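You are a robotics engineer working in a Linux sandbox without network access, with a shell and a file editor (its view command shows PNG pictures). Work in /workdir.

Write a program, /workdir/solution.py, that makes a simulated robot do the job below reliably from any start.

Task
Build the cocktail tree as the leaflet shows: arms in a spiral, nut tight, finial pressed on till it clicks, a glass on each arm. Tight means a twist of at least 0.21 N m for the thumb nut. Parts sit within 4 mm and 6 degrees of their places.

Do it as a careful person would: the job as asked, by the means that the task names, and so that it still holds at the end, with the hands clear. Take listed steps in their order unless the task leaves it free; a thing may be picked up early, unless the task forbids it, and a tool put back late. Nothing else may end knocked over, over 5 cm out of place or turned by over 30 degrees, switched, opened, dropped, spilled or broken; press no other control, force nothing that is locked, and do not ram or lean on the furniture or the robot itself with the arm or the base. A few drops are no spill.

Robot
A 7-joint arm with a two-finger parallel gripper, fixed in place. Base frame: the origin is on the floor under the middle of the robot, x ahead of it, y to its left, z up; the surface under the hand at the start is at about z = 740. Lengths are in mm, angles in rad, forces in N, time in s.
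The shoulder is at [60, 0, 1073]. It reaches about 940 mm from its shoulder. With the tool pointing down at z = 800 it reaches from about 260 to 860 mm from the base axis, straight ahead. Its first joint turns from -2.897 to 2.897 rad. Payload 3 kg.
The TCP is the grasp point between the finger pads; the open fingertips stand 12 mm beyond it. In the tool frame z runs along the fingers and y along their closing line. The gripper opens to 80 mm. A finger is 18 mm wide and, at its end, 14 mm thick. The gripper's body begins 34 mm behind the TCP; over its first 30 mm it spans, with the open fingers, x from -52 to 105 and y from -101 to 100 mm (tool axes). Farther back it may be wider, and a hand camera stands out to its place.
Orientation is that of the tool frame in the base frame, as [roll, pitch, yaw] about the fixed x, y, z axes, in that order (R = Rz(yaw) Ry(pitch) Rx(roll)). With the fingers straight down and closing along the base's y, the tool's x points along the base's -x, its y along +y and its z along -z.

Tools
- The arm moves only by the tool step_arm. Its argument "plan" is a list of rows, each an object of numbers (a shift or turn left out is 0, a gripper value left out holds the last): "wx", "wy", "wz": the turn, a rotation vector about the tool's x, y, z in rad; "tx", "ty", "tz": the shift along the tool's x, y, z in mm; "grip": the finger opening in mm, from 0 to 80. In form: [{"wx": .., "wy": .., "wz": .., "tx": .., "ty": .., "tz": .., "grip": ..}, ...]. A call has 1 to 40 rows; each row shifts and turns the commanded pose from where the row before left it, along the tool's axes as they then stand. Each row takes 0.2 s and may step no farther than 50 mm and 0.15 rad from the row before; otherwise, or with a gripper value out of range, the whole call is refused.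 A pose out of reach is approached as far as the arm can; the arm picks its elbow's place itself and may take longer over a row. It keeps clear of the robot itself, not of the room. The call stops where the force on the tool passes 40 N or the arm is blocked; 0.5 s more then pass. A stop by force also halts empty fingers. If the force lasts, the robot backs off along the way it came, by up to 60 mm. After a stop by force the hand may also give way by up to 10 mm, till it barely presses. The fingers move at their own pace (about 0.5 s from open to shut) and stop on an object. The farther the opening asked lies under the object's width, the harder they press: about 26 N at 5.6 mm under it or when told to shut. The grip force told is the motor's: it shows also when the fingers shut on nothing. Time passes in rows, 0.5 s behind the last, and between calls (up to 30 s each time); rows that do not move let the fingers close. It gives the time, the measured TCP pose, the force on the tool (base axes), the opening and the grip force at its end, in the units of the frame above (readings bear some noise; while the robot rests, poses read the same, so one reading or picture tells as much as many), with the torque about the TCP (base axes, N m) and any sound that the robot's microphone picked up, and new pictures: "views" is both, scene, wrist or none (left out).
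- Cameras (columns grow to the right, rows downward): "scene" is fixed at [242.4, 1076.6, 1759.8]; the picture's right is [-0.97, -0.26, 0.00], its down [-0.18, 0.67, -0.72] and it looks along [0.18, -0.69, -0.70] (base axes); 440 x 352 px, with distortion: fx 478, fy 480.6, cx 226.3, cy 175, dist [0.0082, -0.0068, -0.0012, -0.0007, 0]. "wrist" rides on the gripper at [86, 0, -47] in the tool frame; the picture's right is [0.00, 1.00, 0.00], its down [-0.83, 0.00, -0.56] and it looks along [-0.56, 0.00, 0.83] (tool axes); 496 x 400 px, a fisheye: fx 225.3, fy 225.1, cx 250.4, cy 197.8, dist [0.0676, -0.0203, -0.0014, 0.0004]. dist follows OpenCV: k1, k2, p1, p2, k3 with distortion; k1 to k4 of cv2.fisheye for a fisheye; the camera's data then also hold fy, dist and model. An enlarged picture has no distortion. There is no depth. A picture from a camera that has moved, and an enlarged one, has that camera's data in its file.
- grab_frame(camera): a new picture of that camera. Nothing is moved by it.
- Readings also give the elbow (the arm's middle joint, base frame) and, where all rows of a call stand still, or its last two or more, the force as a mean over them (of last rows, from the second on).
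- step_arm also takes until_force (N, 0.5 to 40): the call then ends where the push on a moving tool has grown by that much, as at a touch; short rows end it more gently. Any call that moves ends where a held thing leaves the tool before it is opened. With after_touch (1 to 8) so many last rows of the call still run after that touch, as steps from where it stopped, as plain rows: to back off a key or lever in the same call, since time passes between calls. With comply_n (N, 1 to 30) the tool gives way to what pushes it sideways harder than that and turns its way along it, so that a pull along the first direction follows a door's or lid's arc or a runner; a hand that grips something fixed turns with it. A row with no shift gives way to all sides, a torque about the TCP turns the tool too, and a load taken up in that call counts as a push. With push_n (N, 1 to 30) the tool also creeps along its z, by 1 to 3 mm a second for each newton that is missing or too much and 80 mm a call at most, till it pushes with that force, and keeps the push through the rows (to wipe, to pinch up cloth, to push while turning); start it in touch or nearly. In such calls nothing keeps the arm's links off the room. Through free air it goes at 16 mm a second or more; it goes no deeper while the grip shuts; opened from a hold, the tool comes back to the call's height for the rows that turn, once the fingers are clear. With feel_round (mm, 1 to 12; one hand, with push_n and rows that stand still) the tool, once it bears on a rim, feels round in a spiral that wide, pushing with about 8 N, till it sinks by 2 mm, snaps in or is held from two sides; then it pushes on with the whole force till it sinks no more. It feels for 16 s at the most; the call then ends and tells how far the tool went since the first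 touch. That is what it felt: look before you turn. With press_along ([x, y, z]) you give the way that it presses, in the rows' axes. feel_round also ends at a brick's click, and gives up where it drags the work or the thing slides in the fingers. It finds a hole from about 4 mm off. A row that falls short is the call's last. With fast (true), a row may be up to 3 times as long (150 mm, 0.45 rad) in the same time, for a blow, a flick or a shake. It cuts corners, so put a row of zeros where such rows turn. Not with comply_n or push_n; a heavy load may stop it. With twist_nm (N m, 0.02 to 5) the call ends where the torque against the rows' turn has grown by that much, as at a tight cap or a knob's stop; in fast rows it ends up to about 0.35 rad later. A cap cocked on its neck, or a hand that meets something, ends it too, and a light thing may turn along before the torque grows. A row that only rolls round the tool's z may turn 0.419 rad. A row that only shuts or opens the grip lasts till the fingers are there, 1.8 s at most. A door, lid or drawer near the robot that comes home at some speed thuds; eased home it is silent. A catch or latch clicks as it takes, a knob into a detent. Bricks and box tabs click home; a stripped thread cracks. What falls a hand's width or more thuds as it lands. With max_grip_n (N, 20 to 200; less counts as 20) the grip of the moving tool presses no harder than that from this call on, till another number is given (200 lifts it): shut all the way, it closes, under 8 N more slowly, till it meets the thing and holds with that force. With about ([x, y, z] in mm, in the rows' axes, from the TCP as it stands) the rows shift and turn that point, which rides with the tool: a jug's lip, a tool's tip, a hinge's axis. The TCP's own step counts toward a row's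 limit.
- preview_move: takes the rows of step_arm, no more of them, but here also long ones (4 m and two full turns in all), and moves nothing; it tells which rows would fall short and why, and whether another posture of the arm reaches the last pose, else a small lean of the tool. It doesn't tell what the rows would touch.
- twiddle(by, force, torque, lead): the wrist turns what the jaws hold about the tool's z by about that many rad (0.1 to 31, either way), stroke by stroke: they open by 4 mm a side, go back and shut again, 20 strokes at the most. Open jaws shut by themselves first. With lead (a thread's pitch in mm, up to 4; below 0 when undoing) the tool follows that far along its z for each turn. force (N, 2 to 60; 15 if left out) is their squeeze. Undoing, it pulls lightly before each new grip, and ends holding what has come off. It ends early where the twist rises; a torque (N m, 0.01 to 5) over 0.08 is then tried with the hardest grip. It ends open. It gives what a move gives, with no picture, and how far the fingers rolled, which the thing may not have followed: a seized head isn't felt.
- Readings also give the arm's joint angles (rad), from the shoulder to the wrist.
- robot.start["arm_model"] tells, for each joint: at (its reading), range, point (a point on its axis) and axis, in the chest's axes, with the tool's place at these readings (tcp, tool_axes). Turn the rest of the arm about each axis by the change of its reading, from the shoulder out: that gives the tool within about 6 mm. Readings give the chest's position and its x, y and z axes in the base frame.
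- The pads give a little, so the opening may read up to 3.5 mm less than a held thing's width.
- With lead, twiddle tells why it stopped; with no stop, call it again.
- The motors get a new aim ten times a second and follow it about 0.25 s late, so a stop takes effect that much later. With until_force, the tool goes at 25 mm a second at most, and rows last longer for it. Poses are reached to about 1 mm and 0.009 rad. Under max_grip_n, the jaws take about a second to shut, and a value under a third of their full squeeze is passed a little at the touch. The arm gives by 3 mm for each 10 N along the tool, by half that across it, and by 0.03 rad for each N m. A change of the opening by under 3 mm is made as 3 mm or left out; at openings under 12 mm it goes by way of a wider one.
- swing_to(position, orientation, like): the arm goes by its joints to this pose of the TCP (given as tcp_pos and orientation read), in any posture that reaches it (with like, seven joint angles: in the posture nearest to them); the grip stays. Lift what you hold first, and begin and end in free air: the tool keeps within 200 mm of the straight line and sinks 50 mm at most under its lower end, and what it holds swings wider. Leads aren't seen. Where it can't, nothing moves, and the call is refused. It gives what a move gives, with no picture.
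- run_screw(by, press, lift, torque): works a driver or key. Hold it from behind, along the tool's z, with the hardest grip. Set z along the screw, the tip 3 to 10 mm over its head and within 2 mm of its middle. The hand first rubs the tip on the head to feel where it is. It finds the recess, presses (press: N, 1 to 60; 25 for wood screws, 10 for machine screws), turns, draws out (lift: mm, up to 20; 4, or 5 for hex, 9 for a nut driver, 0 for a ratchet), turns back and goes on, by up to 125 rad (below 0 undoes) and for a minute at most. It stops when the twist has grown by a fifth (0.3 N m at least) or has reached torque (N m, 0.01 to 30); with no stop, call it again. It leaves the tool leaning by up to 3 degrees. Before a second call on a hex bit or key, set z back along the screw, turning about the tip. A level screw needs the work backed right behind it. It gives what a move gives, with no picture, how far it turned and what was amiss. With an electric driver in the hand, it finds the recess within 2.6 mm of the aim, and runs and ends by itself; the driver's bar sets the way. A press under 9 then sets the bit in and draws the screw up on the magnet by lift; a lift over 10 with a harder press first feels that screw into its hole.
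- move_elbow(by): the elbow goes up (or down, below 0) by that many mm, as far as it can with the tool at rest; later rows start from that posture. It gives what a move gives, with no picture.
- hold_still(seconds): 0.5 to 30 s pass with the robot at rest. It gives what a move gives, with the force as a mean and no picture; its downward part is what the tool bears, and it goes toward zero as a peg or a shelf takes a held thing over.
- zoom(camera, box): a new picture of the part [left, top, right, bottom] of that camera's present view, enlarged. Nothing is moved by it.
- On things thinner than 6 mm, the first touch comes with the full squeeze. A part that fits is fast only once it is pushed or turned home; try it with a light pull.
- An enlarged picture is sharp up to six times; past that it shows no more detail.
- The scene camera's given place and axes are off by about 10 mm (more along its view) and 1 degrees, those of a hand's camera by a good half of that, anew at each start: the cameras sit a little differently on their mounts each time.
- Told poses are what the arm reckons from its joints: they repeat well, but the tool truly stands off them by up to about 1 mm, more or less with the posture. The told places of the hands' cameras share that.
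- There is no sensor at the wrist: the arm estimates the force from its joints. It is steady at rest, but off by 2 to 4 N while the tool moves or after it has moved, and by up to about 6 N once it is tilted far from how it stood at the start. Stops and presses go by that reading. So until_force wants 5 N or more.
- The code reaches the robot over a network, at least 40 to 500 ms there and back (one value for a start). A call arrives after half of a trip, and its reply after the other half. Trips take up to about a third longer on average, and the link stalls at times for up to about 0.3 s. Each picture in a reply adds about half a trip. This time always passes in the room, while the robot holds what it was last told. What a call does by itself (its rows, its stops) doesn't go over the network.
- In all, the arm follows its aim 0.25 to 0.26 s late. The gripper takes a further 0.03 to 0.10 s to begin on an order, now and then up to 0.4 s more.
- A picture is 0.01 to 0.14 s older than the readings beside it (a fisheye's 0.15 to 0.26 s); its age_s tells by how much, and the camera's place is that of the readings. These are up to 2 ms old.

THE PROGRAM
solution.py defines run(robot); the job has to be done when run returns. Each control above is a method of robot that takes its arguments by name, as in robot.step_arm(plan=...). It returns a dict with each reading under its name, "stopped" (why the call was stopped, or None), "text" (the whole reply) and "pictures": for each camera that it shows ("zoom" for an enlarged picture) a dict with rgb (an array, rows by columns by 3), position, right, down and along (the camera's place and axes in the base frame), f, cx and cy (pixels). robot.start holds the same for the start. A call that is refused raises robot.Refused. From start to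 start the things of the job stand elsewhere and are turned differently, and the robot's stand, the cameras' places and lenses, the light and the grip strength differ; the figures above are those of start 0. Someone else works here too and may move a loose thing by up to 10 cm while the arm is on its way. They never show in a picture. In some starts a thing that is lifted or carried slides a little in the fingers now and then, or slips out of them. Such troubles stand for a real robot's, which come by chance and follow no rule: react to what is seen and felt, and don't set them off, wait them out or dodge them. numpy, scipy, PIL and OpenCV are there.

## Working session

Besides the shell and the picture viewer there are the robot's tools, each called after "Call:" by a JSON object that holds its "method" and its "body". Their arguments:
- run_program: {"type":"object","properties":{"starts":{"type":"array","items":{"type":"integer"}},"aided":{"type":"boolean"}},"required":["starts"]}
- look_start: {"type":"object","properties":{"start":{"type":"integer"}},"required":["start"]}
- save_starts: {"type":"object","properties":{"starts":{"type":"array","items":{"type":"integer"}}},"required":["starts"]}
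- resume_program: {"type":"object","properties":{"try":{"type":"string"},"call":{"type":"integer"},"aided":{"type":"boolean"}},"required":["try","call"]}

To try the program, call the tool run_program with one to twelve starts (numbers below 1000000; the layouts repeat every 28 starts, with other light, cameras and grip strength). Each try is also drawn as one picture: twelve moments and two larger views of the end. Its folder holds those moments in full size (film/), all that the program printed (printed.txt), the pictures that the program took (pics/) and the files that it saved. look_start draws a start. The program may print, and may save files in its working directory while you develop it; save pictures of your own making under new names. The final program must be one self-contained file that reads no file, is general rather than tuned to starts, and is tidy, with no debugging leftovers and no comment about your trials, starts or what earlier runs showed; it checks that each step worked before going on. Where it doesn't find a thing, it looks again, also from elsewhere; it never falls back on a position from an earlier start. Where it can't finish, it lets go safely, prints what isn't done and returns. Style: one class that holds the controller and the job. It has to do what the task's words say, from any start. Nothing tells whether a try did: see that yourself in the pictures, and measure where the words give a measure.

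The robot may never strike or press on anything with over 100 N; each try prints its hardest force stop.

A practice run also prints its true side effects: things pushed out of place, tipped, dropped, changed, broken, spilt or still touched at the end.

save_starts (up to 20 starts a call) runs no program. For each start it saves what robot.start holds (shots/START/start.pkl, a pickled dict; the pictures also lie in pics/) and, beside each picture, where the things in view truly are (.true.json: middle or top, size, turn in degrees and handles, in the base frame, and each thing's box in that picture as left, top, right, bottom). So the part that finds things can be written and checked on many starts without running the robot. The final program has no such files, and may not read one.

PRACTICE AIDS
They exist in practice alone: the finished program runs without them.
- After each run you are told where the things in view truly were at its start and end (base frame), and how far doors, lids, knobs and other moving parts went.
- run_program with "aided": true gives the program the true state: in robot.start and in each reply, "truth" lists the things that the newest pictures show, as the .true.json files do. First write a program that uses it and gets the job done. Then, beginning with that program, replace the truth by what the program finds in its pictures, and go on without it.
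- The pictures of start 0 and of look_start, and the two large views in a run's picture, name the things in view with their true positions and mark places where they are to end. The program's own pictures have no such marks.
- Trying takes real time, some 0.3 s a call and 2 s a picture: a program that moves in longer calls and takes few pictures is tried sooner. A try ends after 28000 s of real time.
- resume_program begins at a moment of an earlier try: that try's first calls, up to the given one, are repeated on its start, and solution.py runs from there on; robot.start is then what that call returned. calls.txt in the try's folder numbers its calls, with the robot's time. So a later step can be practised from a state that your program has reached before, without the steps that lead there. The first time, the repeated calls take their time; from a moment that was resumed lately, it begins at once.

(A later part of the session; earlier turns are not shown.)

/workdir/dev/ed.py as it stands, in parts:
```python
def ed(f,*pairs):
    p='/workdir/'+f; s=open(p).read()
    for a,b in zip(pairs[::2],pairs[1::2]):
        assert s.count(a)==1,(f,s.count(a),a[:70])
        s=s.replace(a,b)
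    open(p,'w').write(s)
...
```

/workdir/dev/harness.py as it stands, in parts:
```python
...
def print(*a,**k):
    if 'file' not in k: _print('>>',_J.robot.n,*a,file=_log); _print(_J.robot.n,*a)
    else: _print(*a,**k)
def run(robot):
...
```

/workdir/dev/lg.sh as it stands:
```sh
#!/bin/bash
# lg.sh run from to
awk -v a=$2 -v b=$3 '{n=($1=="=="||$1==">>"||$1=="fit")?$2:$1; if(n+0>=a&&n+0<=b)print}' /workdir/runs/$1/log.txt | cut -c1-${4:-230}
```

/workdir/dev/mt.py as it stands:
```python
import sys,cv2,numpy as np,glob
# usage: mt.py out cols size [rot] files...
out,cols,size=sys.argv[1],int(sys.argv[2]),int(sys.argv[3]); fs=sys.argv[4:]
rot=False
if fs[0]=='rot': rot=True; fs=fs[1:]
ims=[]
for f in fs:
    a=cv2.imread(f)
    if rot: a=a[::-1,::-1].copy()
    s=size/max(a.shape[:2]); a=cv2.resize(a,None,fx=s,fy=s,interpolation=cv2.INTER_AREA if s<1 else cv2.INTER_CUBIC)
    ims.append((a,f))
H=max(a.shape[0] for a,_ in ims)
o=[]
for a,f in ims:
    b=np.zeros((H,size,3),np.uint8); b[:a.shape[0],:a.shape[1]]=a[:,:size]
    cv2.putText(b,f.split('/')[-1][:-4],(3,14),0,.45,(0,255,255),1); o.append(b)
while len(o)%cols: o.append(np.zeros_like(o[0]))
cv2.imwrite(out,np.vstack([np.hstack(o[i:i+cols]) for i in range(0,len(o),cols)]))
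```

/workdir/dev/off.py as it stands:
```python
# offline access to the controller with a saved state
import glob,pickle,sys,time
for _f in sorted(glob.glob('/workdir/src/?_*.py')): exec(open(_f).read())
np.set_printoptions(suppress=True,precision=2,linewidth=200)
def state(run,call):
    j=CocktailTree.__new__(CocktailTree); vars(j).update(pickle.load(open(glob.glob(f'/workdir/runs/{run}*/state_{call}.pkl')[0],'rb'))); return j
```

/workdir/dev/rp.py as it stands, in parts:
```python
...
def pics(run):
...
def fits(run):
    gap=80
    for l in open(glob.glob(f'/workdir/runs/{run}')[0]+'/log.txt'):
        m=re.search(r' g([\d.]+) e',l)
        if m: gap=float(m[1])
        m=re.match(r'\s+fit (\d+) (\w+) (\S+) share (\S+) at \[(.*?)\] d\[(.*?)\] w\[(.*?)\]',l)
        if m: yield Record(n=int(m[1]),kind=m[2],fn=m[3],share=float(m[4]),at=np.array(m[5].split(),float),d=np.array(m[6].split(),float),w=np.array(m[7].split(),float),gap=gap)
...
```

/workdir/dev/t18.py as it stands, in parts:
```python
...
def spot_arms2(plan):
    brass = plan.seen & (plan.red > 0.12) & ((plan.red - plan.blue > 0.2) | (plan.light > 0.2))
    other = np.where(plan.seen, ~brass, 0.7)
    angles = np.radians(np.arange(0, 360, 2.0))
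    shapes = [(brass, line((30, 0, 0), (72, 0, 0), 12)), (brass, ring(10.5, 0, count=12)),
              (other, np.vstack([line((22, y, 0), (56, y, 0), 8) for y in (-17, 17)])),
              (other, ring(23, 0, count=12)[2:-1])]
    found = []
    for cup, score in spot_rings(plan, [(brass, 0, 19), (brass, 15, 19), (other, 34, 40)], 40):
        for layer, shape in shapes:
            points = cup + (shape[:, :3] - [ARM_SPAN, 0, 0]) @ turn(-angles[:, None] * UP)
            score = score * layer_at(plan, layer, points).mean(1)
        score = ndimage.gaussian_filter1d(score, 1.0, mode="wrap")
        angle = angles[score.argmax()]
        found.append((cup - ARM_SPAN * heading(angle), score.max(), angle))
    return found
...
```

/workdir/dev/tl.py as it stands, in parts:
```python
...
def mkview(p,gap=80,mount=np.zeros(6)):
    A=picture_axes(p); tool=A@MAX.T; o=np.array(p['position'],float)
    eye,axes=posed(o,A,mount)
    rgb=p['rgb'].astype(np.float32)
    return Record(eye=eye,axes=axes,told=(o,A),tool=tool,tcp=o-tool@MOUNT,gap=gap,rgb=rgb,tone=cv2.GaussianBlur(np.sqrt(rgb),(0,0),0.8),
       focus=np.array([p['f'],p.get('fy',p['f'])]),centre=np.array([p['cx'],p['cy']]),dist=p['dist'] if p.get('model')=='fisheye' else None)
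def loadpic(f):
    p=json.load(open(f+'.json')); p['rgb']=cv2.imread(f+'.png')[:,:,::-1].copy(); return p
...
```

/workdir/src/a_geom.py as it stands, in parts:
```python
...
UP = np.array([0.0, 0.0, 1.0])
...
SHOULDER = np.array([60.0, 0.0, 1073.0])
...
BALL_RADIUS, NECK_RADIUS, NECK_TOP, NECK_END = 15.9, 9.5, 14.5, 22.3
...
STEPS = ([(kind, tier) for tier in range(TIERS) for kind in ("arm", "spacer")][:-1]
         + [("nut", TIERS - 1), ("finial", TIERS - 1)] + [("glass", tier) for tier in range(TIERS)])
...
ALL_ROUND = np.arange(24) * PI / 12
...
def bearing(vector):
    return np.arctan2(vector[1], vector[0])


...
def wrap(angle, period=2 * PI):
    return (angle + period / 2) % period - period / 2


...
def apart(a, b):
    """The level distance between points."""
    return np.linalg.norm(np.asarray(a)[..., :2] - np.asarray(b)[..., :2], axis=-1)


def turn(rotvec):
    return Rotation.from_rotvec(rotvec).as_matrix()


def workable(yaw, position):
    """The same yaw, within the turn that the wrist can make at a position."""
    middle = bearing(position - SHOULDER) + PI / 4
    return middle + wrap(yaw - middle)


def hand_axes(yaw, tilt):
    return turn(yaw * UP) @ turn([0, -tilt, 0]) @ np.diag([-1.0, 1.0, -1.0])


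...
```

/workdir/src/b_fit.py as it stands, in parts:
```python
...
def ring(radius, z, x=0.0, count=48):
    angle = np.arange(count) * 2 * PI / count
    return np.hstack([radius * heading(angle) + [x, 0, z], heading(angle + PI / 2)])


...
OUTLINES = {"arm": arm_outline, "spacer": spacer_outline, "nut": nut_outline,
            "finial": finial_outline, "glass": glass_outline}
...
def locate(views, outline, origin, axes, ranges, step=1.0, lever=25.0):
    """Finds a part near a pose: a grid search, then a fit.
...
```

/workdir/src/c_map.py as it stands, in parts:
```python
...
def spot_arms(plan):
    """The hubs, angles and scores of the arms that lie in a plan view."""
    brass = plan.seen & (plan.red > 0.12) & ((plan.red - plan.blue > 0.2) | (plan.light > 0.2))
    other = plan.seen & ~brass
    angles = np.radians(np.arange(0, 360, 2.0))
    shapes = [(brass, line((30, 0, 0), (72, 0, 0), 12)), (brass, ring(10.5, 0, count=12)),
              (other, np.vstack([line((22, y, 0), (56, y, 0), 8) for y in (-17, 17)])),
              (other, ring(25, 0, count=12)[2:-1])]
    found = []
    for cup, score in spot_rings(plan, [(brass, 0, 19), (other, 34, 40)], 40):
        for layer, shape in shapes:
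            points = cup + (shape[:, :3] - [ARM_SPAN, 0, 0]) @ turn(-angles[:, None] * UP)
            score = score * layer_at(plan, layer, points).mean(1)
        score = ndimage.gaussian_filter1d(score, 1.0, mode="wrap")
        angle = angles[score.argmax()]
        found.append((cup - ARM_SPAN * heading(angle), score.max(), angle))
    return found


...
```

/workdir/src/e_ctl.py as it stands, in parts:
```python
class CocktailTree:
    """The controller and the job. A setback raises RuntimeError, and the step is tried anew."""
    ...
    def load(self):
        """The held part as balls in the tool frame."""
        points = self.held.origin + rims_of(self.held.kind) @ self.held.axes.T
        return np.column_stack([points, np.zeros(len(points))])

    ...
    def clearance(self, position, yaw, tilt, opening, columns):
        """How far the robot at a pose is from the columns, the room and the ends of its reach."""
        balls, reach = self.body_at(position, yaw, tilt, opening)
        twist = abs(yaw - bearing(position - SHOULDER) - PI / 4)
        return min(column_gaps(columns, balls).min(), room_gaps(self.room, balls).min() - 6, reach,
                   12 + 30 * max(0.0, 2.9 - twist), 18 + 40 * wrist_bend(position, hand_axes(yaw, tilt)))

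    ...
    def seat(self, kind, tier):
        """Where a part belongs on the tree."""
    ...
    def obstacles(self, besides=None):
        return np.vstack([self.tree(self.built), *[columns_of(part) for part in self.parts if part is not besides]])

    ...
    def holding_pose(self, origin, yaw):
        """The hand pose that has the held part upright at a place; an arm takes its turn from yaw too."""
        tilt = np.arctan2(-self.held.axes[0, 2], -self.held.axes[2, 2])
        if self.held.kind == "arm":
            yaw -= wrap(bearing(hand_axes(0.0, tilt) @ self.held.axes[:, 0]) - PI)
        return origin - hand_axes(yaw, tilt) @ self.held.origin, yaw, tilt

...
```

```bash
cd /workdir && python3 - <<'E'
import sys; sys.path.insert(0,'dev')
from ed import *
ed('src/c_map.py','other = plan.seen & ~brass','other = np.where(plan.seen, ~brass, 0.7)',
 'ring(25, 0, count=12)[2:-1]','ring(23, 0, count=12)[2:-1]',
 '[(brass, 0, 19), (other, 34, 40)]','[(brass, 0, 19), (brass, 15, 19), (other, 34, 40)]')
E
cat dev/ed.py; grep -n "15, 19" src/c_map.py; dev/lg.sh 023_start10 186 214 190; ls runs/023_start10/fits | grep -E "^2(0|1)"
```

```text
def ed(f,*pairs):
    p='/workdir/'+f; s=open(p).read()
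    for a,b in zip(pairs[::2],pairs[1::2]):
        assert s.count(a)==1,(f,s.count(a),a[:70])
        s=s.replace(a,b)
    open(p,'w').write(s)
def between(f,a,b,new):
    p='/workdir/'+f; s=open(p).read(); assert s.count(a)==1,(s.count(a),a)
    i=s.index(a); j=s.index(b,i+1) if b else len(s)
    open(p,'w').write(s[:i]+new+s[j:])
69:    for cup, score in spot_rings(plan, [(brass, 0, 19), (brass, 15, 19), (other, 34, 40)], 40):
186 t292 lower_to<descend<grab p[478.6, 77.6, 757.4] F[0.5, 0.0, -0.4] Mz0.13 g45.1 e-154 q[-2.4 -1.2 -1.4]  
187 t293 descend<grab<take p[478.5, 77.5, 753.7] F[0.9, 0.8, -1.3] Mz0.16 g45.1 e-156 q[-2.4 -1.2 -1.4]  
188 t294 set_grip<grab<take p[478.5, 77.6, 754.0] F[0.7, 1.0, -0.8] Mz0.15 g22.8 e-156 q[-2.4 -1.2 -1.4]  
189 t296 raise_elbow<travel<bring_camera p[478.1, 77.7, 754.1] F[0.1, 1.7, 2.4] Mz0.12 g22.8 e-77 q[-2.8 -0.8 -1.6]  ['out of reach, approached as far as the arm can: row 1']
190 t300 travel<bring_camera<over_stud p[437.9, 471.3, 981.3] F[-0.3, 0.2, -1.3] Mz0.03 g22.4 e-227 q[-1.6 -1.1  0.5]  ['out of reach, approached as far as the arm can: row 15 (row 15: joint
>> 190 Setback: the arm was stopped on its way.
191 t300 rise<recover<_p p[437.6, 471.2, 1009.3] F[-0.8, 1.2, -0.9] Mz-0.1 g22.4 e-222 q[-1.6 -1.1  0.5]  
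192 t302 raise_elbow<travel<unwind p[437.1, 471.6, 1009.1] F[-0.1, -0.5, 0.1] Mz-0.07 g22.4 e-201 q[-1.7 -0.9  0.4]  ['out of reach, approached as far as the arm can: row 1']
193 t303 travel<unwind<recover p[386.2, 405.2, 1050.6] F[1.1, 0.8, -1.4] Mz0.13 g22.4 e-222 q[-1.4 -0.9  0.5]  
194 t305 raise_elbow<travel<unwind p[386.1, 405.5, 1050.3] F[-1.7, -0.1, -0.7] Mz0.08 g22.4 e-58 q[-1.3 -0.2  0. ]  ['out of reach, approached as far as the arm can: row 1']
195 t308 unwind<recover<_p p[385.2, 405.3, 1049.5] F[-0.9, 0.5, -1.0] Mz0.15 g22.4 e0 q[-0.  -0.  -0.2]  
196 t310 travel<bring_camera<over_stud p[418.7, 501.1, 983.4] F[-0.8, 0.4, -0.8] Mz0.04 g22.4 e-1 q[ 0. -0.  0.]  
   fit 197 stud over_stud share 0.92 at [377.44 441.87 740.01] d[ 0.54 -1.01  0.01] w[ 0.  0. -0.]
198 t311 over_stud<fit_spacer<_p p[377.5, 442.9, 982.4] F[-3.1, -1.1, -0.3] Mz0.04 g22.4 e-0 q[ 0. -0.  0.]  
   fit 199 spacer look_in_hand share 0.77 at [378.2  443.68 969.19] d[-0.57  0.7   0.78] w[ 0.   0.5 -0. ]
200 t313 settle<align<over_stud p[376.4, 441.7, 957.9] F[-0.4, -0.5, -2.1] Mz0.21 g22.4 e-1 q[ 0. -0.  0.]  
201 t314 settle<align<over_stud p[377.6, 441.1, 957.4] F[-1.0, -1.1, -1.7] Mz0.25 g22.4 e-1 q[ 0. -0.  0.]  
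202 t316 settle<align<over_stud p[376.5, 442.0, 957.1] F[-0.7, -0.7, -1.5] Mz0.25 g22.4 e-1 q[ 0. -0.  0.]  
203 t319 lower_to<fit_spacer<_p p[377.0, 441.4, 911.9] F[-0.3, 0.7, -1.3] Mz0.01 g22.4 e-2 q[ 0. -0.  0.]  
204 t320 set_grip<release<let_go p[377.1, 441.4, 912.0] F[-0.9, 0.9, -1.8] Mz0.0 g45.5 e-2 q[ 0. -0.  0.]  
205 t321 rise<let_go<fit_spacer p[376.9, 441.4, 971.9] F[-0.2, -1.6, -1.5] Mz0.03 g45.5 e-1 q[ 0. -0.  0.]  
   fit 206 spacer find_on_tree share 0.69 at [376.56 441.28 863.07] d[-0.95  0.47  3.07] w[0. 0. 0.]
== 206 do_step ('arm', 4) 41:53
207 t325 travel<reach_for<take p[397.2, 678.6, 915.5] F[0.1, 0.0, -2.6] Mz-0.01 g0.0 e-8 q[ 0.1 -0.1  0.4]  
209 t327 travel<reach_for<take p[396.7, 673.7, 823.6] F[-1.5, -0.4, 0.2] Mz0.01 g0.0 e-9 q[ 0.1 -0.1  0.4]  
   fit 210 arm locate_part share 0.26 at [368.95 753.3  739.83] d[  4.98 -10.42  -0.17] w[-0.  0. -7.]
>> 210 Setback: the arm is not where it seemed.
211 t329 rise<recover<_p p[397.3, 673.2, 920.0] F[0.3, 0.1, -2.8] Mz-0.1 g0.0 e-5 q[ 0.  -0.   0.4]  
213 t337 travel<reach_for<take p[300.3, 681.2, 915.1] F[-1.0, 0.7, -1.5] Mz0.09 g30.1 e-71 q[ 0.7 -0.6 -3.2]  
206_spacer.jpg
210_arm.jpg
216_arm.jpg
```

```bash
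cd /workdir && cat > dev/t17.py <<'E'
exec(open('/workdir/dev/rp.py').read())
P=pics('023_start10')
import subprocess
subprocess.run(['python3','dev/mt.py','v/t17.png','3','420',P[208]+'.png','runs/023_start10/fits/210_arm.jpg',P[212]+'.png'])
E
python3 dev/t17.py; dev/lg.sh 023_start10 170 186 150 | grep -v fit
```

```text
170 t266 lower_to<sink<threaded p[404.6, 490.8, 913.6] F[0.3, -1.3, -1.8] Mz0.19 g7.3 e-124 q[ 0.9 -0.6 -2.9]  
173 t270 set_grip<release<let_go p[404.4, 491.3, 863.9] F[-0.7, 0.0, -1.3] Mz0.2 g30.1 e-130 q[ 0.9 -0.6 -2.8]  
== 175 do_step ('spacer', 3) 41:07
176 t274 raise_elbow<travel<unwind p[403.9, 491.1, 921.9] F[0.0, -1.0, -0.8] Mz-0.07 g30.1 e-23 q[ 0.2 -0.1 -3.1]  ['out of reach, approached as far a
177 t276 travel<unwind<reach_for p[359.4, 425.4, 1049.8] F[-1.8, 0.7, -1.2] Mz0.15 g30.1 e4 q[ 0.2  0.  -3. ]  
178 t277 unwind<reach_for<take p[358.5, 426.1, 1049.7] F[-0.8, 0.2, -1.2] Mz0.15 g30.1 e4 q[ 0.2  0.  -3. ]  
179 t281 travel<reach_for<take p[478.9, 78.1, 915.3] F[0.1, 1.6, -0.8] Mz0.2 g45.1 e-26 q[-0.8 -0.1 -3.7]  
181 t284 travel<reach_for<take p[478.9, 78.7, 818.9] F[-1.0, 0.7, -0.6] Mz-0.02 g45.1 e-98 q[-2.3 -0.7 -3.2]  
183 t288 travel<reach_for<take p[478.6, 77.2, 819.3] F[-0.5, 0.3, -1.8] Mz0.06 g45.1 e-75 q[-2.4 -0.6 -1.8]  
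185 t289 descend<grab<take p[478.4, 77.7, 798.7] F[-2.1, -1.0, -2.3] Mz0.07 g45.1 e-97 q[-2.4 -0.8 -1.6]  
186 t292 lower_to<descend<grab p[478.6, 77.6, 757.4] F[0.5, 0.0, -0.4] Mz0.13 g45.1 e-154 q[-2.4 -1.2 -1.4]  
```

View /workdir/v/t17.png

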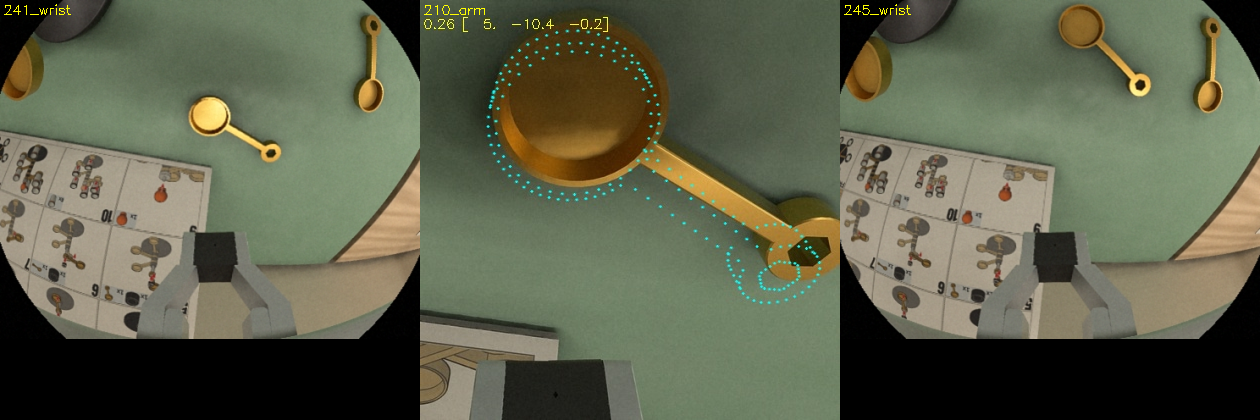

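```bash
cd /workdir && dev/lg.sh 023_start13 372 388 170; echo; dev/lg.sh 023_start18 322 340 170; grep -h ">>" runs/023_*/log.txt | grep -v 023_start17 | sed 's/>> [0-9]* //' | sort | uniq -c
```

```text
   fit 372 finial find_on_tree share 0.92 at [472.36   9.63 954.56] d[-0.07  0.74  0.66] w[ 0. -0.  0.]
== 372 do_step ('glass', 0) 50:34
373 t709 travel<reach_for<take p[439.8, -155.9, 915.1] F[1.0, 0.6, 3.5] Mz0.13 g68.3 e5 q[ 0.3  0.2 -2.5]  
375 t711 travel<reach_for<take p[440.8, -158.9, 851.8] F[-0.1, 0.2, 3.3] Mz0.08 g68.3 e-18 q[ 0.3  0.3 -2.5]  
   fit 376 glass locate_part share 0.87 at [ 439.   -158.33  740.13] d[-0.57  1.31  0.13] w[-0. -0. -0.]
377 t712 descend<grab<take p[439.4, -157.5, 831.9] F[-0.2, 0.3, 3.1] Mz0.01 g68.3 e-17 q[ 0.2  0.2 -2.5]  
378 t715 lower_to<descend<grab p[439.6, -157.7, 790.0] F[0.2, 0.7, 2.7] Mz0.17 g68.3 e-33 q[ 0.3  0.2 -2.4]  
379 t715 descend<grab<take p[438.9, -157.8, 786.5] F[1.3, 0.9, 3.3] Mz0.15 g68.3 e-34 q[ 0.3  0.2 -2.4]  
380 t717 set_grip<grab<take p[438.9, -157.8, 786.5] F[1.3, 1.0, 3.0] Mz0.14 g45.5 e-34 q[ 0.3  0.2 -2.4]  
381 t720 travel<fit_glass<_p p[386.2, -11.7, 880.9] F[-0.5, 1.2, 1.6] Mz0.04 g45.5 e54 q[ 0.6  0.8 -1.5]  
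   fit 382 cup fit_glass share 0.93 at [384.9  -13.34 770.67] d[-1.07  0.    0.67] w[-0.  -0.1 -0. ]
   fit 383 glass look_in_hand share 0.93 at [385.67 -13.31 835.78] d[ 1.03 -0.6   1.37] w[ 0.1  0.  -0. ]
>> 383 Setback: the glass sits badly in the fingers.
384 t722 rise<recover<_p p[387.0, -11.4, 1040.6] F[1.6, 0.0, 0.8] Mz-0.09 g45.5 e127 q[ 0.5  0.6 -1.3]  
385 t724 raise_elbow<travel<put_down p[387.1, -11.6, 1040.8] F[1.6, 0.7, 0.2] Mz-0.1 g45.5 e66 q[ 0.2  0.4 -1.1]  ['out of reach, approached as far as the arm can: row 1'
386 t727 travel<put_down<recover p[385.3, 234.9, 829.6] F[1.7, 0.7, 1.1] Mz-0.08 g45.5 e148 q[2.  0.7 1. ]  
387 t729 raise_elbow<travel<put_down p[385.1, 234.1, 828.6] F[1.7, 0.2, 1.0] Mz-0.06 g45.5 e71 q[ 2.1 -0.   1.4]  ['out of reach, approached as far as the arm can: row 1'
388 t731 lower_to<put_down<recover p[385.5, 234.6, 786.2] F[2.0, -0.7, 3.0] Mz-0.06 g45.5 e91 q[2.5 0.2 1.3] stopped in row 9: the force on the tool changed by as much as

322 t728 set_grip<release<let_go p[579.1, -24.3, 929.5] F[-0.4, 0.2, 1.5] Mz-0.1 g50.2 e25 q[-0.6  0.1 -0.1]  
323 t729 rise<let_go<tighten p[578.9, -24.3, 989.1] F[-0.6, 1.5, 1.7] Mz-0.11 g50.2 e3 q[-0.6  0.  -0. ]  
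   fit 324 nut find_on_tree share 0.91 at [579.61 -24.34 911.62] d[-0.09 -0.29 -4.38] w[ 0.  -0.   5.5]
== 324 do_step ('finial', 5) 51:05
325 t732 travel<reach_for<take p[454.0, -139.5, 914.0] F[1.5, 0.3, -0.3] Mz0.05 g54.2 e-29 q[-0.7 -0.2 -0.2]  
327 t737 travel<reach_for<take p[450.9, -145.7, 820.5] F[3.8, 1.9, 3.1] Mz0.08 g54.2 e58 q[-0.8  0.9 -2.5]  
   fit 328 ball locate_part share 0.94 at [ 446.48 -146.54  756.25] d[-3.82 -1.16  0.35] w[ 0.  0. -0.]
   fit 328 finial locate_lying share 0.95 at [ 446.45 -146.59  756.27] d[0.34 0.01 0.17] w[-0. -0. -0.]
   fit 328 finial locate_lying share 0.96 at [ 446.49 -146.49  756.24] d[0.34 0.05 0.07] w[ 4.  -1.6 -0. ]
   fit 328 finial locate_lying share 0.96 at [ 446.46 -146.61  756.3 ] d[ 0.37 -0.05  0.17] w[-10.3  -1.4   0. ]
329 t742 travel<reach_for<take p[446.6, -147.3, 820.6] F[1.2, 2.2, 1.3] Mz-0.02 g60.0 e155 q[-1.1  0.7 -0.9]  
330 t744 raise_elbow<travel<reach_for p[446.6, -147.2, 820.0] F[1.3, 2.3, 1.2] Mz-0.08 g60.0 e38 q[-0.5  0.1 -0.5]  ['out of reach, approached as far as the arm can: row 
   fit 331 ball locate_part share 0.97 at [ 446.93 -145.83  755.95] d[0.47 0.78 0.05] w[-0. -0. -0.]
   fit 331 finial locate_lying share 0.97 at [ 446.96 -145.82  755.96] d[ 0.06  0.01 -0.02] w[ 3.  -1.3 -0. ]
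   fit 331 finial locate_lying share 0.97 at [ 446.9  -145.85  755.99] d[ 0.07 -0.    0.06] w[-11.3  -1.1   0. ]
332 t748 travel<reach_for<take p[446.9, -145.6, 820.8] F[-1.4, 2.7, 2.3] Mz0.02 g60.0 e2 q[-0.1  0.7 -2.4]  
   fit 333 ball locate_part share 0.94 at [ 446.66 -146.68  756.18] d[-0.23 -0.83  0.28] w[ 0. -0.  0.]
   fit 333 finial locate_lying share 0.89 at [ 446.65 -146.68  756.17] d[0.26 0.01 0.08] w[-0. -0.  0.]
   fit 333 finial locate_lying share 0.95 at [ 446.65 -146.7   756.18] d[0.26 0.01 0.1 ] w[-0. -0. -0.]
>> 333 Setback: the hand has no room to take the finial.
334 t751 rise<recover<_p p[446.7, -145.3, 921.1] F[-0.7, 0.1, 0.2] Mz-0.3 g60.0 e-9 q[-0.2  0.4 -2.1]  
336 t758 travel<reach_for<take p[447.7, -145.9, 915.5] F[-0.9, 1.8, 0.7] Mz-0.25 g54.2 e-17 q[-0.   0.6  0.6]  
338 t761 travel<reach_for<take p[447.5, -146.2, 821.2] F[1.0, 0.8, 1.4] Mz0.01 g54.2 e-25 q[-0.   0.7  0.5]  
   fit 339 ball locate_part share 0.85 at [ 447.11 -146.84  756.14] d[ 0.46 -0.14  0.24] w[-0. -0. -0.]
   fit 339 finial locate_lying share 0.94 at [ 447.17 -146.8   756.14] d[0.25 0.02 0.  ] w[ 2.7 -0.3 -0. ]
340 t764 travel<reach_for<take p[447.7, -146.3, 820.5] F[2.1, 1.7, 2.2] Mz-0.02 g60.0 e-3 q[-0.   0.6  0.8]  
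      2 Setback: the arm is not where it seemed.
      1 Setback: the arm slipped out of the fingers.
      1 Setback: the arm was stopped on its way.
      1 Setback: the arm's hub caught on the pole.
      2 Setback: the fingers missed the arm.
      1 Setback: the fingers missed the nut.
      1 Setback: the glass sits badly in the fingers.
      8 Setback: the hand has no room to take the arm.
      1 Setback: the hand has no room to take the finial.
      1 Setback: the nut caught on the stud.
      1 Setback: the spacer is not where it seemed.
      1 Setback: the spacer slipped out of the fingers.
      1 Setback: the stud is not where it was.
      1 Stopped, as the hand has no room to take the arm. Not done: arm 6, nut, finial, glass 1, glass 2, glass 3, glass 4, glass 5, glass 6.
     11 The cocktail tree is built.
```

```bash
cd /workdir && cat > dev/t19.py <<'E'
exec(open('/workdir/dev/off.py').read())
import re
for run in sorted(glob.glob('/workdir/runs/023_*'))+sorted(glob.glob('/workdir/runs/022_*')):
    f=sorted(glob.glob(run+'/state_*.pkl'),key=lambda f:int(f.split('_')[-1][:-4]))[-1]
    j=CocktailTree.__new__(CocktailTree); vars(j).update(pickle.load(open(f,'rb')))
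    j.parts=[]; out=[]
    for tier in range(6):
        j.built=STEPS[:13+tier]; cols=j.obstacles(); seat=j.seat('glass',tier); row=[]
        for tilt in (0.2,0.3,0.45):
            A=hand_axes(0,tilt); j.held=Record(kind='glass',origin=np.array([0,0,-46.])@A,axes=A.T)
            row.append(max(j.clearance(*j.holding_pose(seat.place,y),62,cols) for y in workable(ALL_ROUND,seat.place)))
        out.append('/'.join('%.0f'%r for r in row))
    print(run[14:],'r%.0f'%apart(j.foot,SHOULDER),'a%.0f'%np.degrees(wrap(j.first_angle-bearing(SHOULDER-j.foot))),' '.join(out))
E
python3 dev/t19.py
```

```text
023_start0 r448 a18 17/17/20 24/23/23 24/23/23 22/22/23 22/23/22 25/24/23
023_start1 r502 a17 19/19/21 24/24/23 24/24/23 22/22/23 22/22/22 25/24/23
023_start10 r544 a5 19/17/16 24/23/23 24/23/23 24/23/23 22/23/22 25/24/23
023_start13 r413 a13 7/9/15 24/23/23 24/23/23 22/22/23 22/23/22 25/24/23
023_start14 r520 a16 18/20/22 24/23/22 24/23/23 22/22/23 23/23/22 25/24/23
023_start15 r539 a20 19/21/22 24/23/23 24/23/23 22/22/23 22/23/22 25/24/23
023_start16 r504 a8 18/16/16 24/23/23 24/23/23 24/23/23 22/23/22 25/24/23
023_start17 r539 a21 19/21/22 24/24/23 24/24/23 22/22/23 22/22/22 25/24/23
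023_start18 r520 a17 18/20/22 24/23/23 24/23/23 22/22/23 22/23/22 25/24/23
023_start2 r491 a5 17/14/16 24/24/23 24/24/23 24/24/23 22/22/22 25/24/23
023_start4 r501 a15 18/19/21 24/23/22 24/23/23 22/22/23 23/23/22 25/24/23
023_start5 r575 a9 19/20/20 24/23/23 24/23/23 24/23/23 22/23/22 25/24/23
022_start0 r448 a-177 15/19/19 22/22/23 24/24/23 24/22/19 24/24/23 25/24/23
022_start1 r501 a137 14/21/22 22/22/23 21/22/22 24/24/23 24/24/22 25/24/23
022_start3 r556 a-150 12/12/18 23/23/23 24/24/23 24/24/22 24/24/23 25/24/23
022_start4 r502 a137 14/21/22 22/22/23 21/22/22 24/24/23 24/24/22 25/24/23
022_start7 r413 a178 15/21/20 22/22/23 24/24/23 9/10/5 24/24/23 25/24/23
022_start8 r538 a141 14/21/22 22/22/23 21/22/22 24/24/23 24/24/22 25/24/23
```

```bash
cd /workdir && for r in runs/023_*; do echo -n "$r: "; grep "stud over_stud" $r/log.txt | awk '{printf "%s ",$6}'; echo; done; grep "stud over_stud" runs/023_start10/log.txt | sort -k6 | head -4; python3 - <<'E'
import glob,re,numpy as np,collections
D=collections.defaultdict(list)
for f in glob.glob('/workdir/runs/023_*/log.txt'):
    last={}
    for l in open(f):
        m=re.match(r'\s+fit (\d+) (\w+) (\S+) share (\S+)',l)
        if m: last[(m[1],m[2],m[3])]=float(m[4])
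    for (n,k,fn),s in last.items(): D[k,fn].append(s)
for k,v in sorted(D.items()): print(k,len(v),np.round(sorted(v)[:5],2),np.round(np.median(v),2))
E
```

```text
runs/023_start0: 0.85 0.92 0.87 0.95 0.92 0.93 0.95 0.97 0.96 0.99 0.97 0.99 
runs/023_start1: 0.89 0.87 0.92 0.87 0.93 0.89 0.94 0.85 0.93 0.95 0.96 0.94 0.97 
runs/023_start10: 0.87 0.90 0.89 0.61 0.62 0.98 0.92 0.93 0.92 0.93 0.91 0.97 0.97 
runs/023_start13: 0.85 0.95 0.83 0.98 0.92 0.91 0.84 0.98 0.88 0.94 0.92 0.98 
runs/023_start14: 0.87 0.96 0.96 0.92 0.91 0.95 0.90 0.97 0.97 0.93 0.99 0.97 0.97 
runs/023_start15: 0.85 0.93 0.89 0.92 0.85 0.92 0.98 0.90 0.94 0.94 0.99 0.99 
runs/023_start16: 0.95 0.91 0.86 0.86 0.88 0.95 0.93 0.96 0.99 0.91 0.96 0.97 
runs/023_start17: 0.83 0.94 0.91 0.82 0.86 0.92 0.91 0.92 0.92 0.94 
runs/023_start18: 0.85 0.91 0.86 0.84 0.90 0.86 0.91 0.96 0.93 0.98 0.96 0.96 
runs/023_start2: 0.93 0.92 0.93 0.90 0.93 0.93 0.98 0.93 0.99 0.92 0.97 0.98 
runs/023_start4: 0.97 0.94 0.94 0.96 0.87 0.96 0.96 0.96 0.99 0.97 0.94 0.99 
runs/023_start5: 0.87 0.95 0.87 0.93 0.85 0.93 0.97 0.96 0.91 0.95 0.95 0.99 
   fit 94 stud over_stud share 0.61 at [377.2  441.71 740.  ] d[-0.13 -0.32  0.  ] w[ 0. -0. -0.]
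   fit 99 stud over_stud share 0.62 at [377.33 441.38 740.01] d[-0.05 -1.13  0.01] w[ 0. -0.  0.]
   fit 31 stud over_stud share 0.87 at [376.97 441.66 740.01] d[-0.21 -0.47  0.01] w[0. 0. 0.]
   fit 71 stud over_stud share 0.89 at [377.33 442.04 740.01] d[0.16 0.2  0.01] w[0. 0. 0.]
('arm', 'find_on_tree') 71 [0.59 0.61 0.64 0.65 0.68] 0.83
('arm', 'locate_part') 90 [0.26 0.47 0.62 0.7  0.8 ] 0.9
('arm', 'look_in_hand') 216 [0.69 0.74 0.83 0.84 0.84] 0.9
('arm', 'refind_tree') 1 [0.9] 0.9
('ball', 'locate_part') 43 [0.71 0.77 0.79 0.79 0.81] 0.86
('cup', 'fit_glass') 67 [0.86 0.87 0.87 0.87 0.88] 0.9
('finial', 'find_on_tree') 11 [0.88 0.91 0.91 0.92 0.92] 0.92
('finial', 'locate_lying') 43 [0.75 0.81 0.83 0.85 0.86] 0.95
('finial', 'look_in_hand') 11 [0.85 0.88 0.89 0.9  0.92] 0.92
('foot', 'fit_mount') 12 [0.99 0.99 0.99 0.99 0.99] 0.99
('foot', 'refind_tree') 1 [0.93] 0.93
('glass', 'find_on_tree') 66 [0.76 0.77 0.78 0.79 0.79] 0.84
('glass', 'locate_part') 73 [0.63 0.76 0.76 0.76 0.76] 0.81
('glass', 'look_in_hand') 67 [0.77 0.78 0.8  0.8  0.8 ] 0.88
('nut', 'find_on_tree') 22 [0.86 0.88 0.89 0.89 0.9 ] 0.92
('nut', 'locate_part') 16 [0.89 0.89 0.89 0.93 0.94] 0.97
('nut', 'look_in_hand') 12 [0.87 0.87 0.87 0.88 0.88] 0.89
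('pole', 'read_hexagon') 12 [0.81 0.82 0.83 0.85 0.85] 0.87
('spacer', 'find_on_tree') 60 [0.57 0.58 0.59 0.59 0.59] 0.67
('spacer', 'locate_lying') 1 [0.05] 0.05
('spacer', 'locate_part') 64 [0.05 0.63 0.75 0.8  0.83] 0.93
('spacer', 'look_in_hand') 60 [0.71 0.73 0.73 0.74 0.75] 0.79
('stud', 'fit_mount') 12 [0.97 0.97 0.98 0.98 0.98] 0.98
('stud', 'over_stud') 145 [0.61 0.62 0.82 0.83 0.83] 0.93
```

```bash
cd /workdir && low=$(for r in runs/023_*; do grep -H "arm find_on_tree" $r/log.txt; done | awk '{split($1,a,"/"); printf "%s runs/%s/fits/%03d_arm.jpg\n",$7,a[2],$3}' | sort | head -3 | awk '{print $2}'); low2=$(for r in runs/023_*; do grep -H "spacer find_on_tree" $r/log.txt; done | awk '{split($1,a,"/"); printf "%s runs/%s/fits/%03d_spacer.jpg\n",$7,a[2],$3}' | sort | head -3 | awk '{print $2}'); python3 dev/mt.py v/t17.png 4 330 runs/023_start10/fits/094_stud.jpg runs/023_start10/fits/099_stud.jpg $low $low2
```

```text
(no output)
```

View /workdir/v/t17.png

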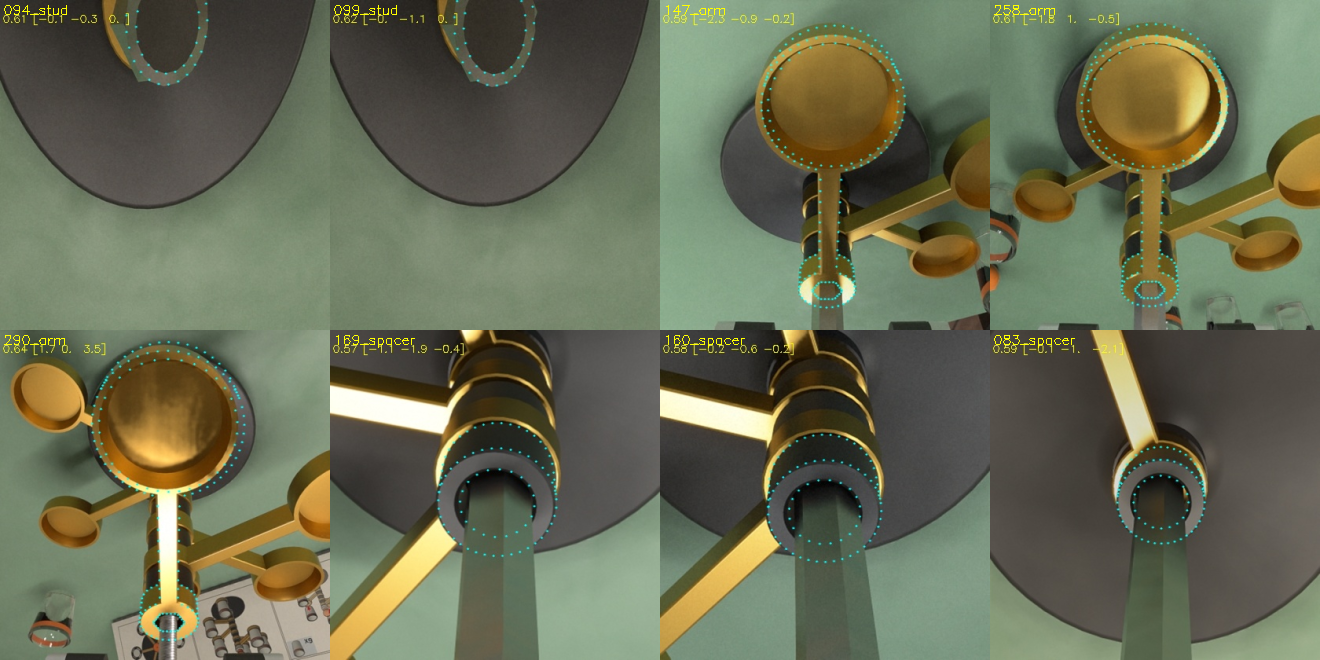

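```bash
cd /workdir && dev/lg.sh 023_start10 84 104 170; python3 - <<'E'
exec(open('/workdir/dev/rp.py').read())
P=pics('023_start10')
for n in (71,94,99):
    p=json.load(open(P[n]+'.json')); print(n,p['position'],p['along'],p['f'],p['cx'],p['cy'])
E
```

```text
   fit 84 arm find_on_tree share 0.88 at [376.53 442.22 798.24] d[-0.55 -0.59  0.74] w[0.  2.9 0.1]
== 84 do_step ('spacer', 1) 39:12
85 t149 travel<reach_for<take p[349.2, 300.1, 914.8] F[-2.4, 1.1, -1.5] Mz0.05 g45.1 e21 q[ 0.5  0.1 -0.6]  
87 t152 travel<reach_for<take p[348.4, 298.9, 820.3] F[-0.3, 0.6, -0.8] Mz0.07 g45.1 e6 q[-0.3 -0.4  0.3]  
   fit 88 spacer locate_part share 0.96 at [348.04 300.81 740.26] d[-0.52  0.58  0.26] w[ 0. -0.  0.]
89 t154 descend<grab<take p[348.5, 299.1, 800.9] F[-1.6, 1.4, -0.9] Mz0.07 g45.1 e13 q[-0.3 -0.4  0.3]  
90 t156 lower_to<descend<grab p[348.4, 299.3, 759.1] F[-0.3, 0.4, 0.3] Mz0.13 g45.1 e32 q[-0.3 -0.4  0.4]  
91 t157 descend<grab<take p[346.8, 299.2, 756.1] F[-0.5, 0.9, -1.3] Mz0.03 g45.1 e33 q[-0.3 -0.4  0.4]  
92 t158 set_grip<grab<take p[346.7, 299.3, 756.1] F[-0.4, 0.8, -1.2] Mz0.03 g23.1 e33 q[-0.3 -0.4  0.4]  
93 t161 travel<bring_camera<over_stud p[425.5, 508.0, 983.9] F[-1.0, -0.8, -1.3] Mz-0.04 g23.1 e-27 q[ 0.4 -0.2  0.1]  
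   fit 94 stud over_stud share 0.61 at [377.2  441.71 740.  ] d[-0.13 -0.32  0.  ] w[ 0. -0. -0.]
95 t164 travel<bring_camera<refind_tree p[370.2, 486.8, 1050.1] F[0.8, -0.6, -1.0] Mz0.04 g23.1 e-18 q[ 0.5 -0.1 -0.7]  
   fit 96 foot refind_tree share 0.93 at [377.38 442.51 740.19] d[0.06 0.47 0.19] w[0. 0. 0.]
   fit 96 arm refind_tree share 0.90 at [377.25 442.54 795.46] d[-0.1  -0.1  -0.54] w[ 0.   1.6 -0.1]
>> 96 Setback: the stud is not where it was.
97 t166 rise<recover<_p p[369.6, 487.1, 1050.1] F[-0.7, -0.5, 0.1] Mz0.05 g23.1 e-18 q[ 0.5 -0.1 -0.7]  
98 t168 travel<bring_camera<over_stud p[423.9, 508.8, 983.5] F[-0.2, -0.4, 0.7] Mz0.18 g23.1 e-27 q[ 0.4 -0.2  0.1]  
   fit 99 stud over_stud share 0.62 at [377.33 441.38 740.01] d[-0.05 -1.13  0.01] w[ 0. -0.  0.]
100 t170 over_stud<fit_spacer<_p p[376.2, 440.4, 983.3] F[0.0, 0.6, -0.7] Mz0.09 g23.1 e0 q[ 0.5  0.  -0. ]  
   fit 101 spacer look_in_hand share 0.85 at [377.29 441.53 968.49] d[-0.1  -0.56  1.29] w[ 0.   0.5 -0. ]
102 t172 settle<align<over_stud p[375.1, 441.3, 958.8] F[1.0, -0.7, -0.4] Mz0.12 g23.1 e-8 q[ 0.4 -0.   0. ]  
103 t172 settle<align<over_stud p[376.7, 440.5, 958.9] F[1.6, -0.7, -0.7] Mz0.14 g23.1 e-7 q[ 0.4 -0.   0. ]  
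104 t173 settle<align<over_stud p[376.6, 440.6, 958.8] F[1.6, -0.7, -0.8] Mz0.14 g23.1 e-7 q[ 0.4 -0.   0. ]  
71 [385.0, 429.0, 1013.8] [-0.3494, 0.6076, -0.7133] 734.3 224.7 876.1
94 [369.7, 430.1, 1002.9] [0.4602, 0.6363, -0.6192] 599.5 216.5 762.2
99 [369.0, 430.2, 1003.1] [0.449, 0.6421, -0.6215] 595.5 237.8 753.2
```

```bash
cd /workdir && cat > dev/t20.py <<'E'
exec(open('/workdir/dev/rp.py').read())
exec(open('/workdir/src/d_room.py').read()); exec(open('/workdir/src/e_ctl.py').read())
import collections
D=collections.defaultdict(list)
for run in sys.argv[1:]:
    P=pics(run); F=list(fits(run))
    for sf in sorted(glob.glob(f'/workdir/runs/{run}/state_*.pkl'),key=lambda f:int(f.split('_')[-1][:-4])):
        n=int(sf.split('_')[-1][:-4]); S=pickle.load(open(sf,'rb'))
        if not S['built'] or len(S['built'])>=len(STEPS) or n not in P: continue
        j=CocktailTree.__new__(CocktailTree); vars(j).update(S)
        kind,tier=STEPS[len(S['built'])]
        if kind=='glass':
            f=next((f for f in F if f.n>n and f.kind=='cup'),None)
            if f is None: continue
            n=f.n
        if kind=='arm': continue
        seat=j.seat(kind,tier); v=mkview(loadpic(P[n]),S['reply']['finger_gap'],S['mount'])
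        origin = seat.place + {"finial": BALL_RADIUS, "nut": 4.0, "arm": 1.5}.get(seat.kind, 0.0) * UP
        spin, lever = {"arm": (0.11, 50), "nut": (0.27, 15)}.get(seat.kind, (0, 25))
        fit = locate([v], OUTLINES[kind], origin, turn(seat.angle*UP), [2.5, 2.5, 6, 0, 0, spin], 1.3, lever)
        D[kind].append((round(fit.share,2),round(np.linalg.norm(fit.origin-origin),1),run[9:],n))
for k,v in D.items(): print(k,len(v),[(float(a),float(b),c,d) for a,b,c,d in sorted(v)[::-1][:7]])
E
(python3 dev/t20.py 023_start0 023_start1 023_start2 023_start4 023_start5 023_start10 &  python3 dev/t20.py 023_start13 023_start14 023_start15 023_start16 023_start17 023_start18; wait)
```

```text
spacer 30 [(0.4099999964237213, 1.2, '18', 190), (0.3400000035762787, 1.2, '17', 178), (0.3199999928474426, 1.5, '18', 63), (0.3199999928474426, 0.2, '18', 147), (0.30000001192092896, 0.7, '16', 169), (0.30000001192092896, 0.7, '13', 189), (0.28999999165534973, 8.1, '15', 239)]
nut 5 [(0.4399999976158142, 5.2, '13', 301), (0.41999998688697815, 6.5, '18', 284), (0.38999998569488525, 5.1, '14', 297), (0.36000001430511475, 4.5, '15', 283), (0.3499999940395355, 4.8, '16', 290)]
finial 5 [(0.2800000011920929, 4.3, '18', 324), (0.25999999046325684, 9.0, '16', 344), (0.23999999463558197, 5.0, '13', 340), (0.17000000178813934, 6.9, '15', 324), (0.1599999964237213, 6.7, '14', 344)]
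glass 30 [(0.30000001192092896, 7.4, '18', 431), (0.2800000011920929, 4.6, '18', 450), (0.27000001072883606, 7.6, '18', 395), (0.25999999046325684, 7.1, '18', 412), (0.25, 6.9, '18', 468), (0.23999999463558197, 5.4, '14', 444), (0.23999999463558197, 3.9, '18', 377)]
spacer 30 [(0.4000000059604645, 1.3, '4', 194), (0.4000000059604645, 1.0, '5', 199), (0.38999998569488525, 0.9, '10', 175), (0.3799999952316284, 1.8, '1', 242), (0.36000001430511475, 1.0, '1', 142), (0.3499999940395355, 0.9, '1', 103), (0.3400000035762787, 1.0, '5', 258)]
nut 6 [(0.550000011920929, 4.7, '10', 300), (0.44999998807907104, 5.9, '5', 316), (0.44999998807907104, 4.1, '2', 275), (0.4399999976158142, 5.6, '1', 295), (0.4300000071525574, 4.9, '4', 292), (0.4000000059604645, 4.9, '0', 330)]
finial 6 [(0.3199999928474426, 4.7, '1', 334), (0.25, 5.1, '5', 368), (0.25, 4.7, '10', 340), (0.20999999344348907, 2.9, '2', 314), (0.20000000298023224, 8.4, '4', 343), (0.1599999964237213, 9.3, '0', 368)]
glass 36 [(0.3100000023841858, 8.1, '1', 364), (0.3100000023841858, 6.9, '10', 424), (0.3100000023841858, 2.1, '5', 397), (0.30000001192092896, 4.4, '10', 458), (0.30000001192092896, 2.4, '10', 441), (0.28999999165534973, 1.5, '4', 448), (0.2800000011920929, 3.8, '10', 385)]
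```

```bash
cd /workdir && for r in 14 1 15 16 18; do n=$(grep -E ">> .*(caught|missed)" runs/023_start$r/log.txt | head -1 | awk '{print $2}'); echo "--- $r"; dev/lg.sh 023_start$r $((n-5)) $((n+6)) 135 | sed 's/Mz[-0-9.]* //; s/ e-\?[0-9]* q.*//' ; done
```

```text
--- 14
308 t472 over_stud<fit_nut<_p p[580.1, -25.7, 984.1] F[1.9, -1.0, -0.4] g29.2
   fit 309 nut look_in_hand share 0.88 at [578.36 -25.82 968.14] d[-0.53  1.11  0.54] w[-0.4  0.4  0. ]
310 t474 settle<align<over_stud p[581.0, -26.0, 959.4] F[3.5, 1.3, 0.8] g29.2
311 t475 settle<align<over_stud p[581.2, -24.6, 960.4] F[3.8, 0.5, -0.4] g29.2
312 t476 settle<align<over_stud p[580.4, -25.0, 960.3] F[3.5, -0.1, -0.9] g29.2
313 t477 lower_to<sink<fit_nut p[580.5, -25.1, 955.6] F[2.2, 0.6, 1.1] g29.2
>> 313 Setback: the nut caught on the stud.
314 t478 rise<recover<_p p[580.7, -26.1, 1011.1] F[1.6, -0.2, 0.7] g29.2
315 t479 travel<bring_camera<over_stud p[649.6, -29.2, 983.5] F[1.4, 0.3, 1.1] g29.2
   fit 316 stud over_stud share 0.97 at [579.16 -25.61 740.02] d[ 0.21 -0.31  0.02] w[0. 0. 0.]
317 t480 over_stud<fit_nut<_p p[580.4, -25.6, 983.9] F[1.0, 1.6, 0.6] g29.2
   fit 318 nut look_in_hand share 0.88 at [577.96 -25.62 968.19] d[-0.12  0.54  0.24] w[ 0.1 -0.3  0. ]
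319 t482 settle<align<over_stud p[581.5, -25.5, 959.7] F[1.9, 0.7, 1.8] g29.2
--- 1
40 t92 settle<align<over_stud p[399.6, 294.1, 958.6] F[-0.5, 0.2, 0.3] g7.0
41 t94 lower_to<sink<threaded p[399.3, 294.3, 929.0] F[1.2, 1.7, 1.8] g7.0
   fit 42 arm look_in_hand share 0.90 at [426.89 342.18 914.47] d[-0.25 -0.24 -0.12] w[-0.  0. -0.]
43 t96 settle<align<fit_arm p[399.3, 294.3, 928.8] F[1.2, 2.0, 1.9] g7.0
44 t97 lower_to<sink<threaded p[399.2, 293.9, 923.7] F[1.7, 0.4, 0.2] g7.0
   fit 45 arm look_in_hand share 0.89 at [426.97 341.57 909.41] d[0.09 0.27 0.24] w[0. 0. 0.]
>> 45 Setback: the arm's hub caught on the pole.
46 t99 rise<recover<_p p[399.0, 294.1, 1009.3] F[1.0, 0.6, -1.1] g7.0
47 t101 travel<bring_camera<over_stud p[465.3, 409.3, 982.2] F[2.0, -1.4, -0.1] g7.0
   fit 48 stud over_stud share 0.87 at [426.95 341.49 740.  ] d[ 0.13 -0.31  0.  ] w[-0.  0. -0.]
49 t103 over_stud<fit_arm<_p p[399.1, 293.6, 982.2] F[2.0, -0.4, -0.4] g7.0
   fit 50 arm look_in_hand share 0.93 at [427.13 341.51 968.19] d[-0.34 -0.03  0.28] w[-0.1 -0.   0.1]
51 t105 settle<align<over_stud p[398.9, 293.7, 958.3] F[1.8, 0.9, 1.9] g7.0
--- 15
   fit 122 arm locate_part share 0.91 at [206.31 439.74 741.81] d[-0.69 -1.65  1.81] w[ 0.  -0.   0.3]
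123 t201 descend<grab<take p[241.0, 484.7, 798.7] F[-0.8, 1.2, -0.2] g30.4
124 t204 lower_to<descend<grab p[241.5, 485.0, 757.5] F[-1.5, 1.5, 2.6] g30.4
125 t205 descend<grab<take p[240.2, 483.7, 755.4] F[-1.1, -0.2, 0.2] g30.4
126 t206 set_grip<grab<take p[240.2, 483.6, 755.4] F[-1.1, -0.2, 0.3] g0.0
127 t207 set_grip<grab<take p[240.2, 483.6, 755.4] F[-1.1, -0.3, 0.3] g30.0
>> 127 Setback: the fingers missed the arm.
128 t208 rise<recover<_p p[239.7, 484.1, 920.7] F[-1.2, 0.4, 2.4] g30.0
130 t211 travel<reach_for<take p[306.8, 602.3, 914.7] F[0.5, 1.4, 0.2] g30.0
132 t213 travel<reach_for<take p[307.4, 602.6, 820.2] F[-0.7, -0.7, 1.0] g30.0
   fit 133 arm locate_part share 0.91 at [254.85 599.17 742.21] d[3.94 2.23 2.21] w[-0.  -0.  -0.2]
--- 16
   fit 294 nut locate_part share 0.93 at [299.66 247.78 739.74] d[-2.79 -1.05 -0.26] w[ -0.    0.  -14.3]
295 t479 descend<grab<take p[299.5, 248.4, 800.5] F[1.8, 0.9, -0.4] g50.4
296 t481 lower_to<descend<grab p[298.9, 248.1, 759.5] F[0.0, 1.8, -0.8] g50.4
297 t482 descend<grab<take p[300.2, 247.1, 756.8] F[0.3, 1.7, -0.9] g50.4
298 t483 set_grip<grab<take p[300.1, 247.1, 756.8] F[0.4, 1.7, -0.9] g0.0
299 t484 set_grip<grab<take p[300.1, 247.2, 756.8] F[0.4, 1.8, -0.9] g49.2
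>> 299 Setback: the fingers missed the nut.
300 t486 rise<recover<_p p[299.1, 246.5, 919.8] F[0.8, 2.2, -0.4] g49.2
302 t488 travel<reach_for<take p[252.4, 272.3, 915.3] F[1.5, 2.3, 0.0] g49.2
304 t491 travel<reach_for<take p[252.2, 272.4, 821.7] F[-0.9, 1.6, 1.4] g49.2
   fit 305 nut locate_part share 0.97 at [251.53 272.16 740.11] d[-0.85 -0.32  0.11] w[ 0.  -0.  -9.2]
--- 18
   fit 31 arm locate_part share 0.88 at [510.67  88.15 740.67] d[0.25 0.46 0.67] w[-0. -0. -1.]
32 t84 descend<grab<take p[463.1, 117.2, 800.1] F[1.5, 0.1, 2.6] g29.9
33 t86 lower_to<descend<grab p[463.0, 117.8, 758.7] F[0.3, 1.6, 1.6] g29.9
34 t87 descend<grab<take p[463.8, 118.0, 755.4] F[0.9, 1.4, 1.3] g29.9
35 t88 set_grip<grab<take p[464.0, 118.1, 754.4] F[1.0, 2.0, 1.6] g0.0
36 t90 set_grip<grab<take p[464.0, 118.1, 754.4] F[1.0, 2.0, 1.6] g29.9
>> 36 Setback: the fingers missed the arm.
37 t92 rise<recover<_p p[462.3, 117.8, 920.5] F[0.3, 1.2, -0.4] g29.9
39 t94 travel<reach_for<take p[501.6, 156.3, 915.8] F[0.4, 1.8, 0.7] g29.9
41 t97 travel<reach_for<take p[504.8, 154.9, 820.7] F[0.2, 0.4, 0.8] g29.9
   fit 42 arm locate_part share 0.91 at [548.49 121.8  740.85] d[ 2.11 -1.08  0.85] w[ 0.  -0.   0.4]
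```

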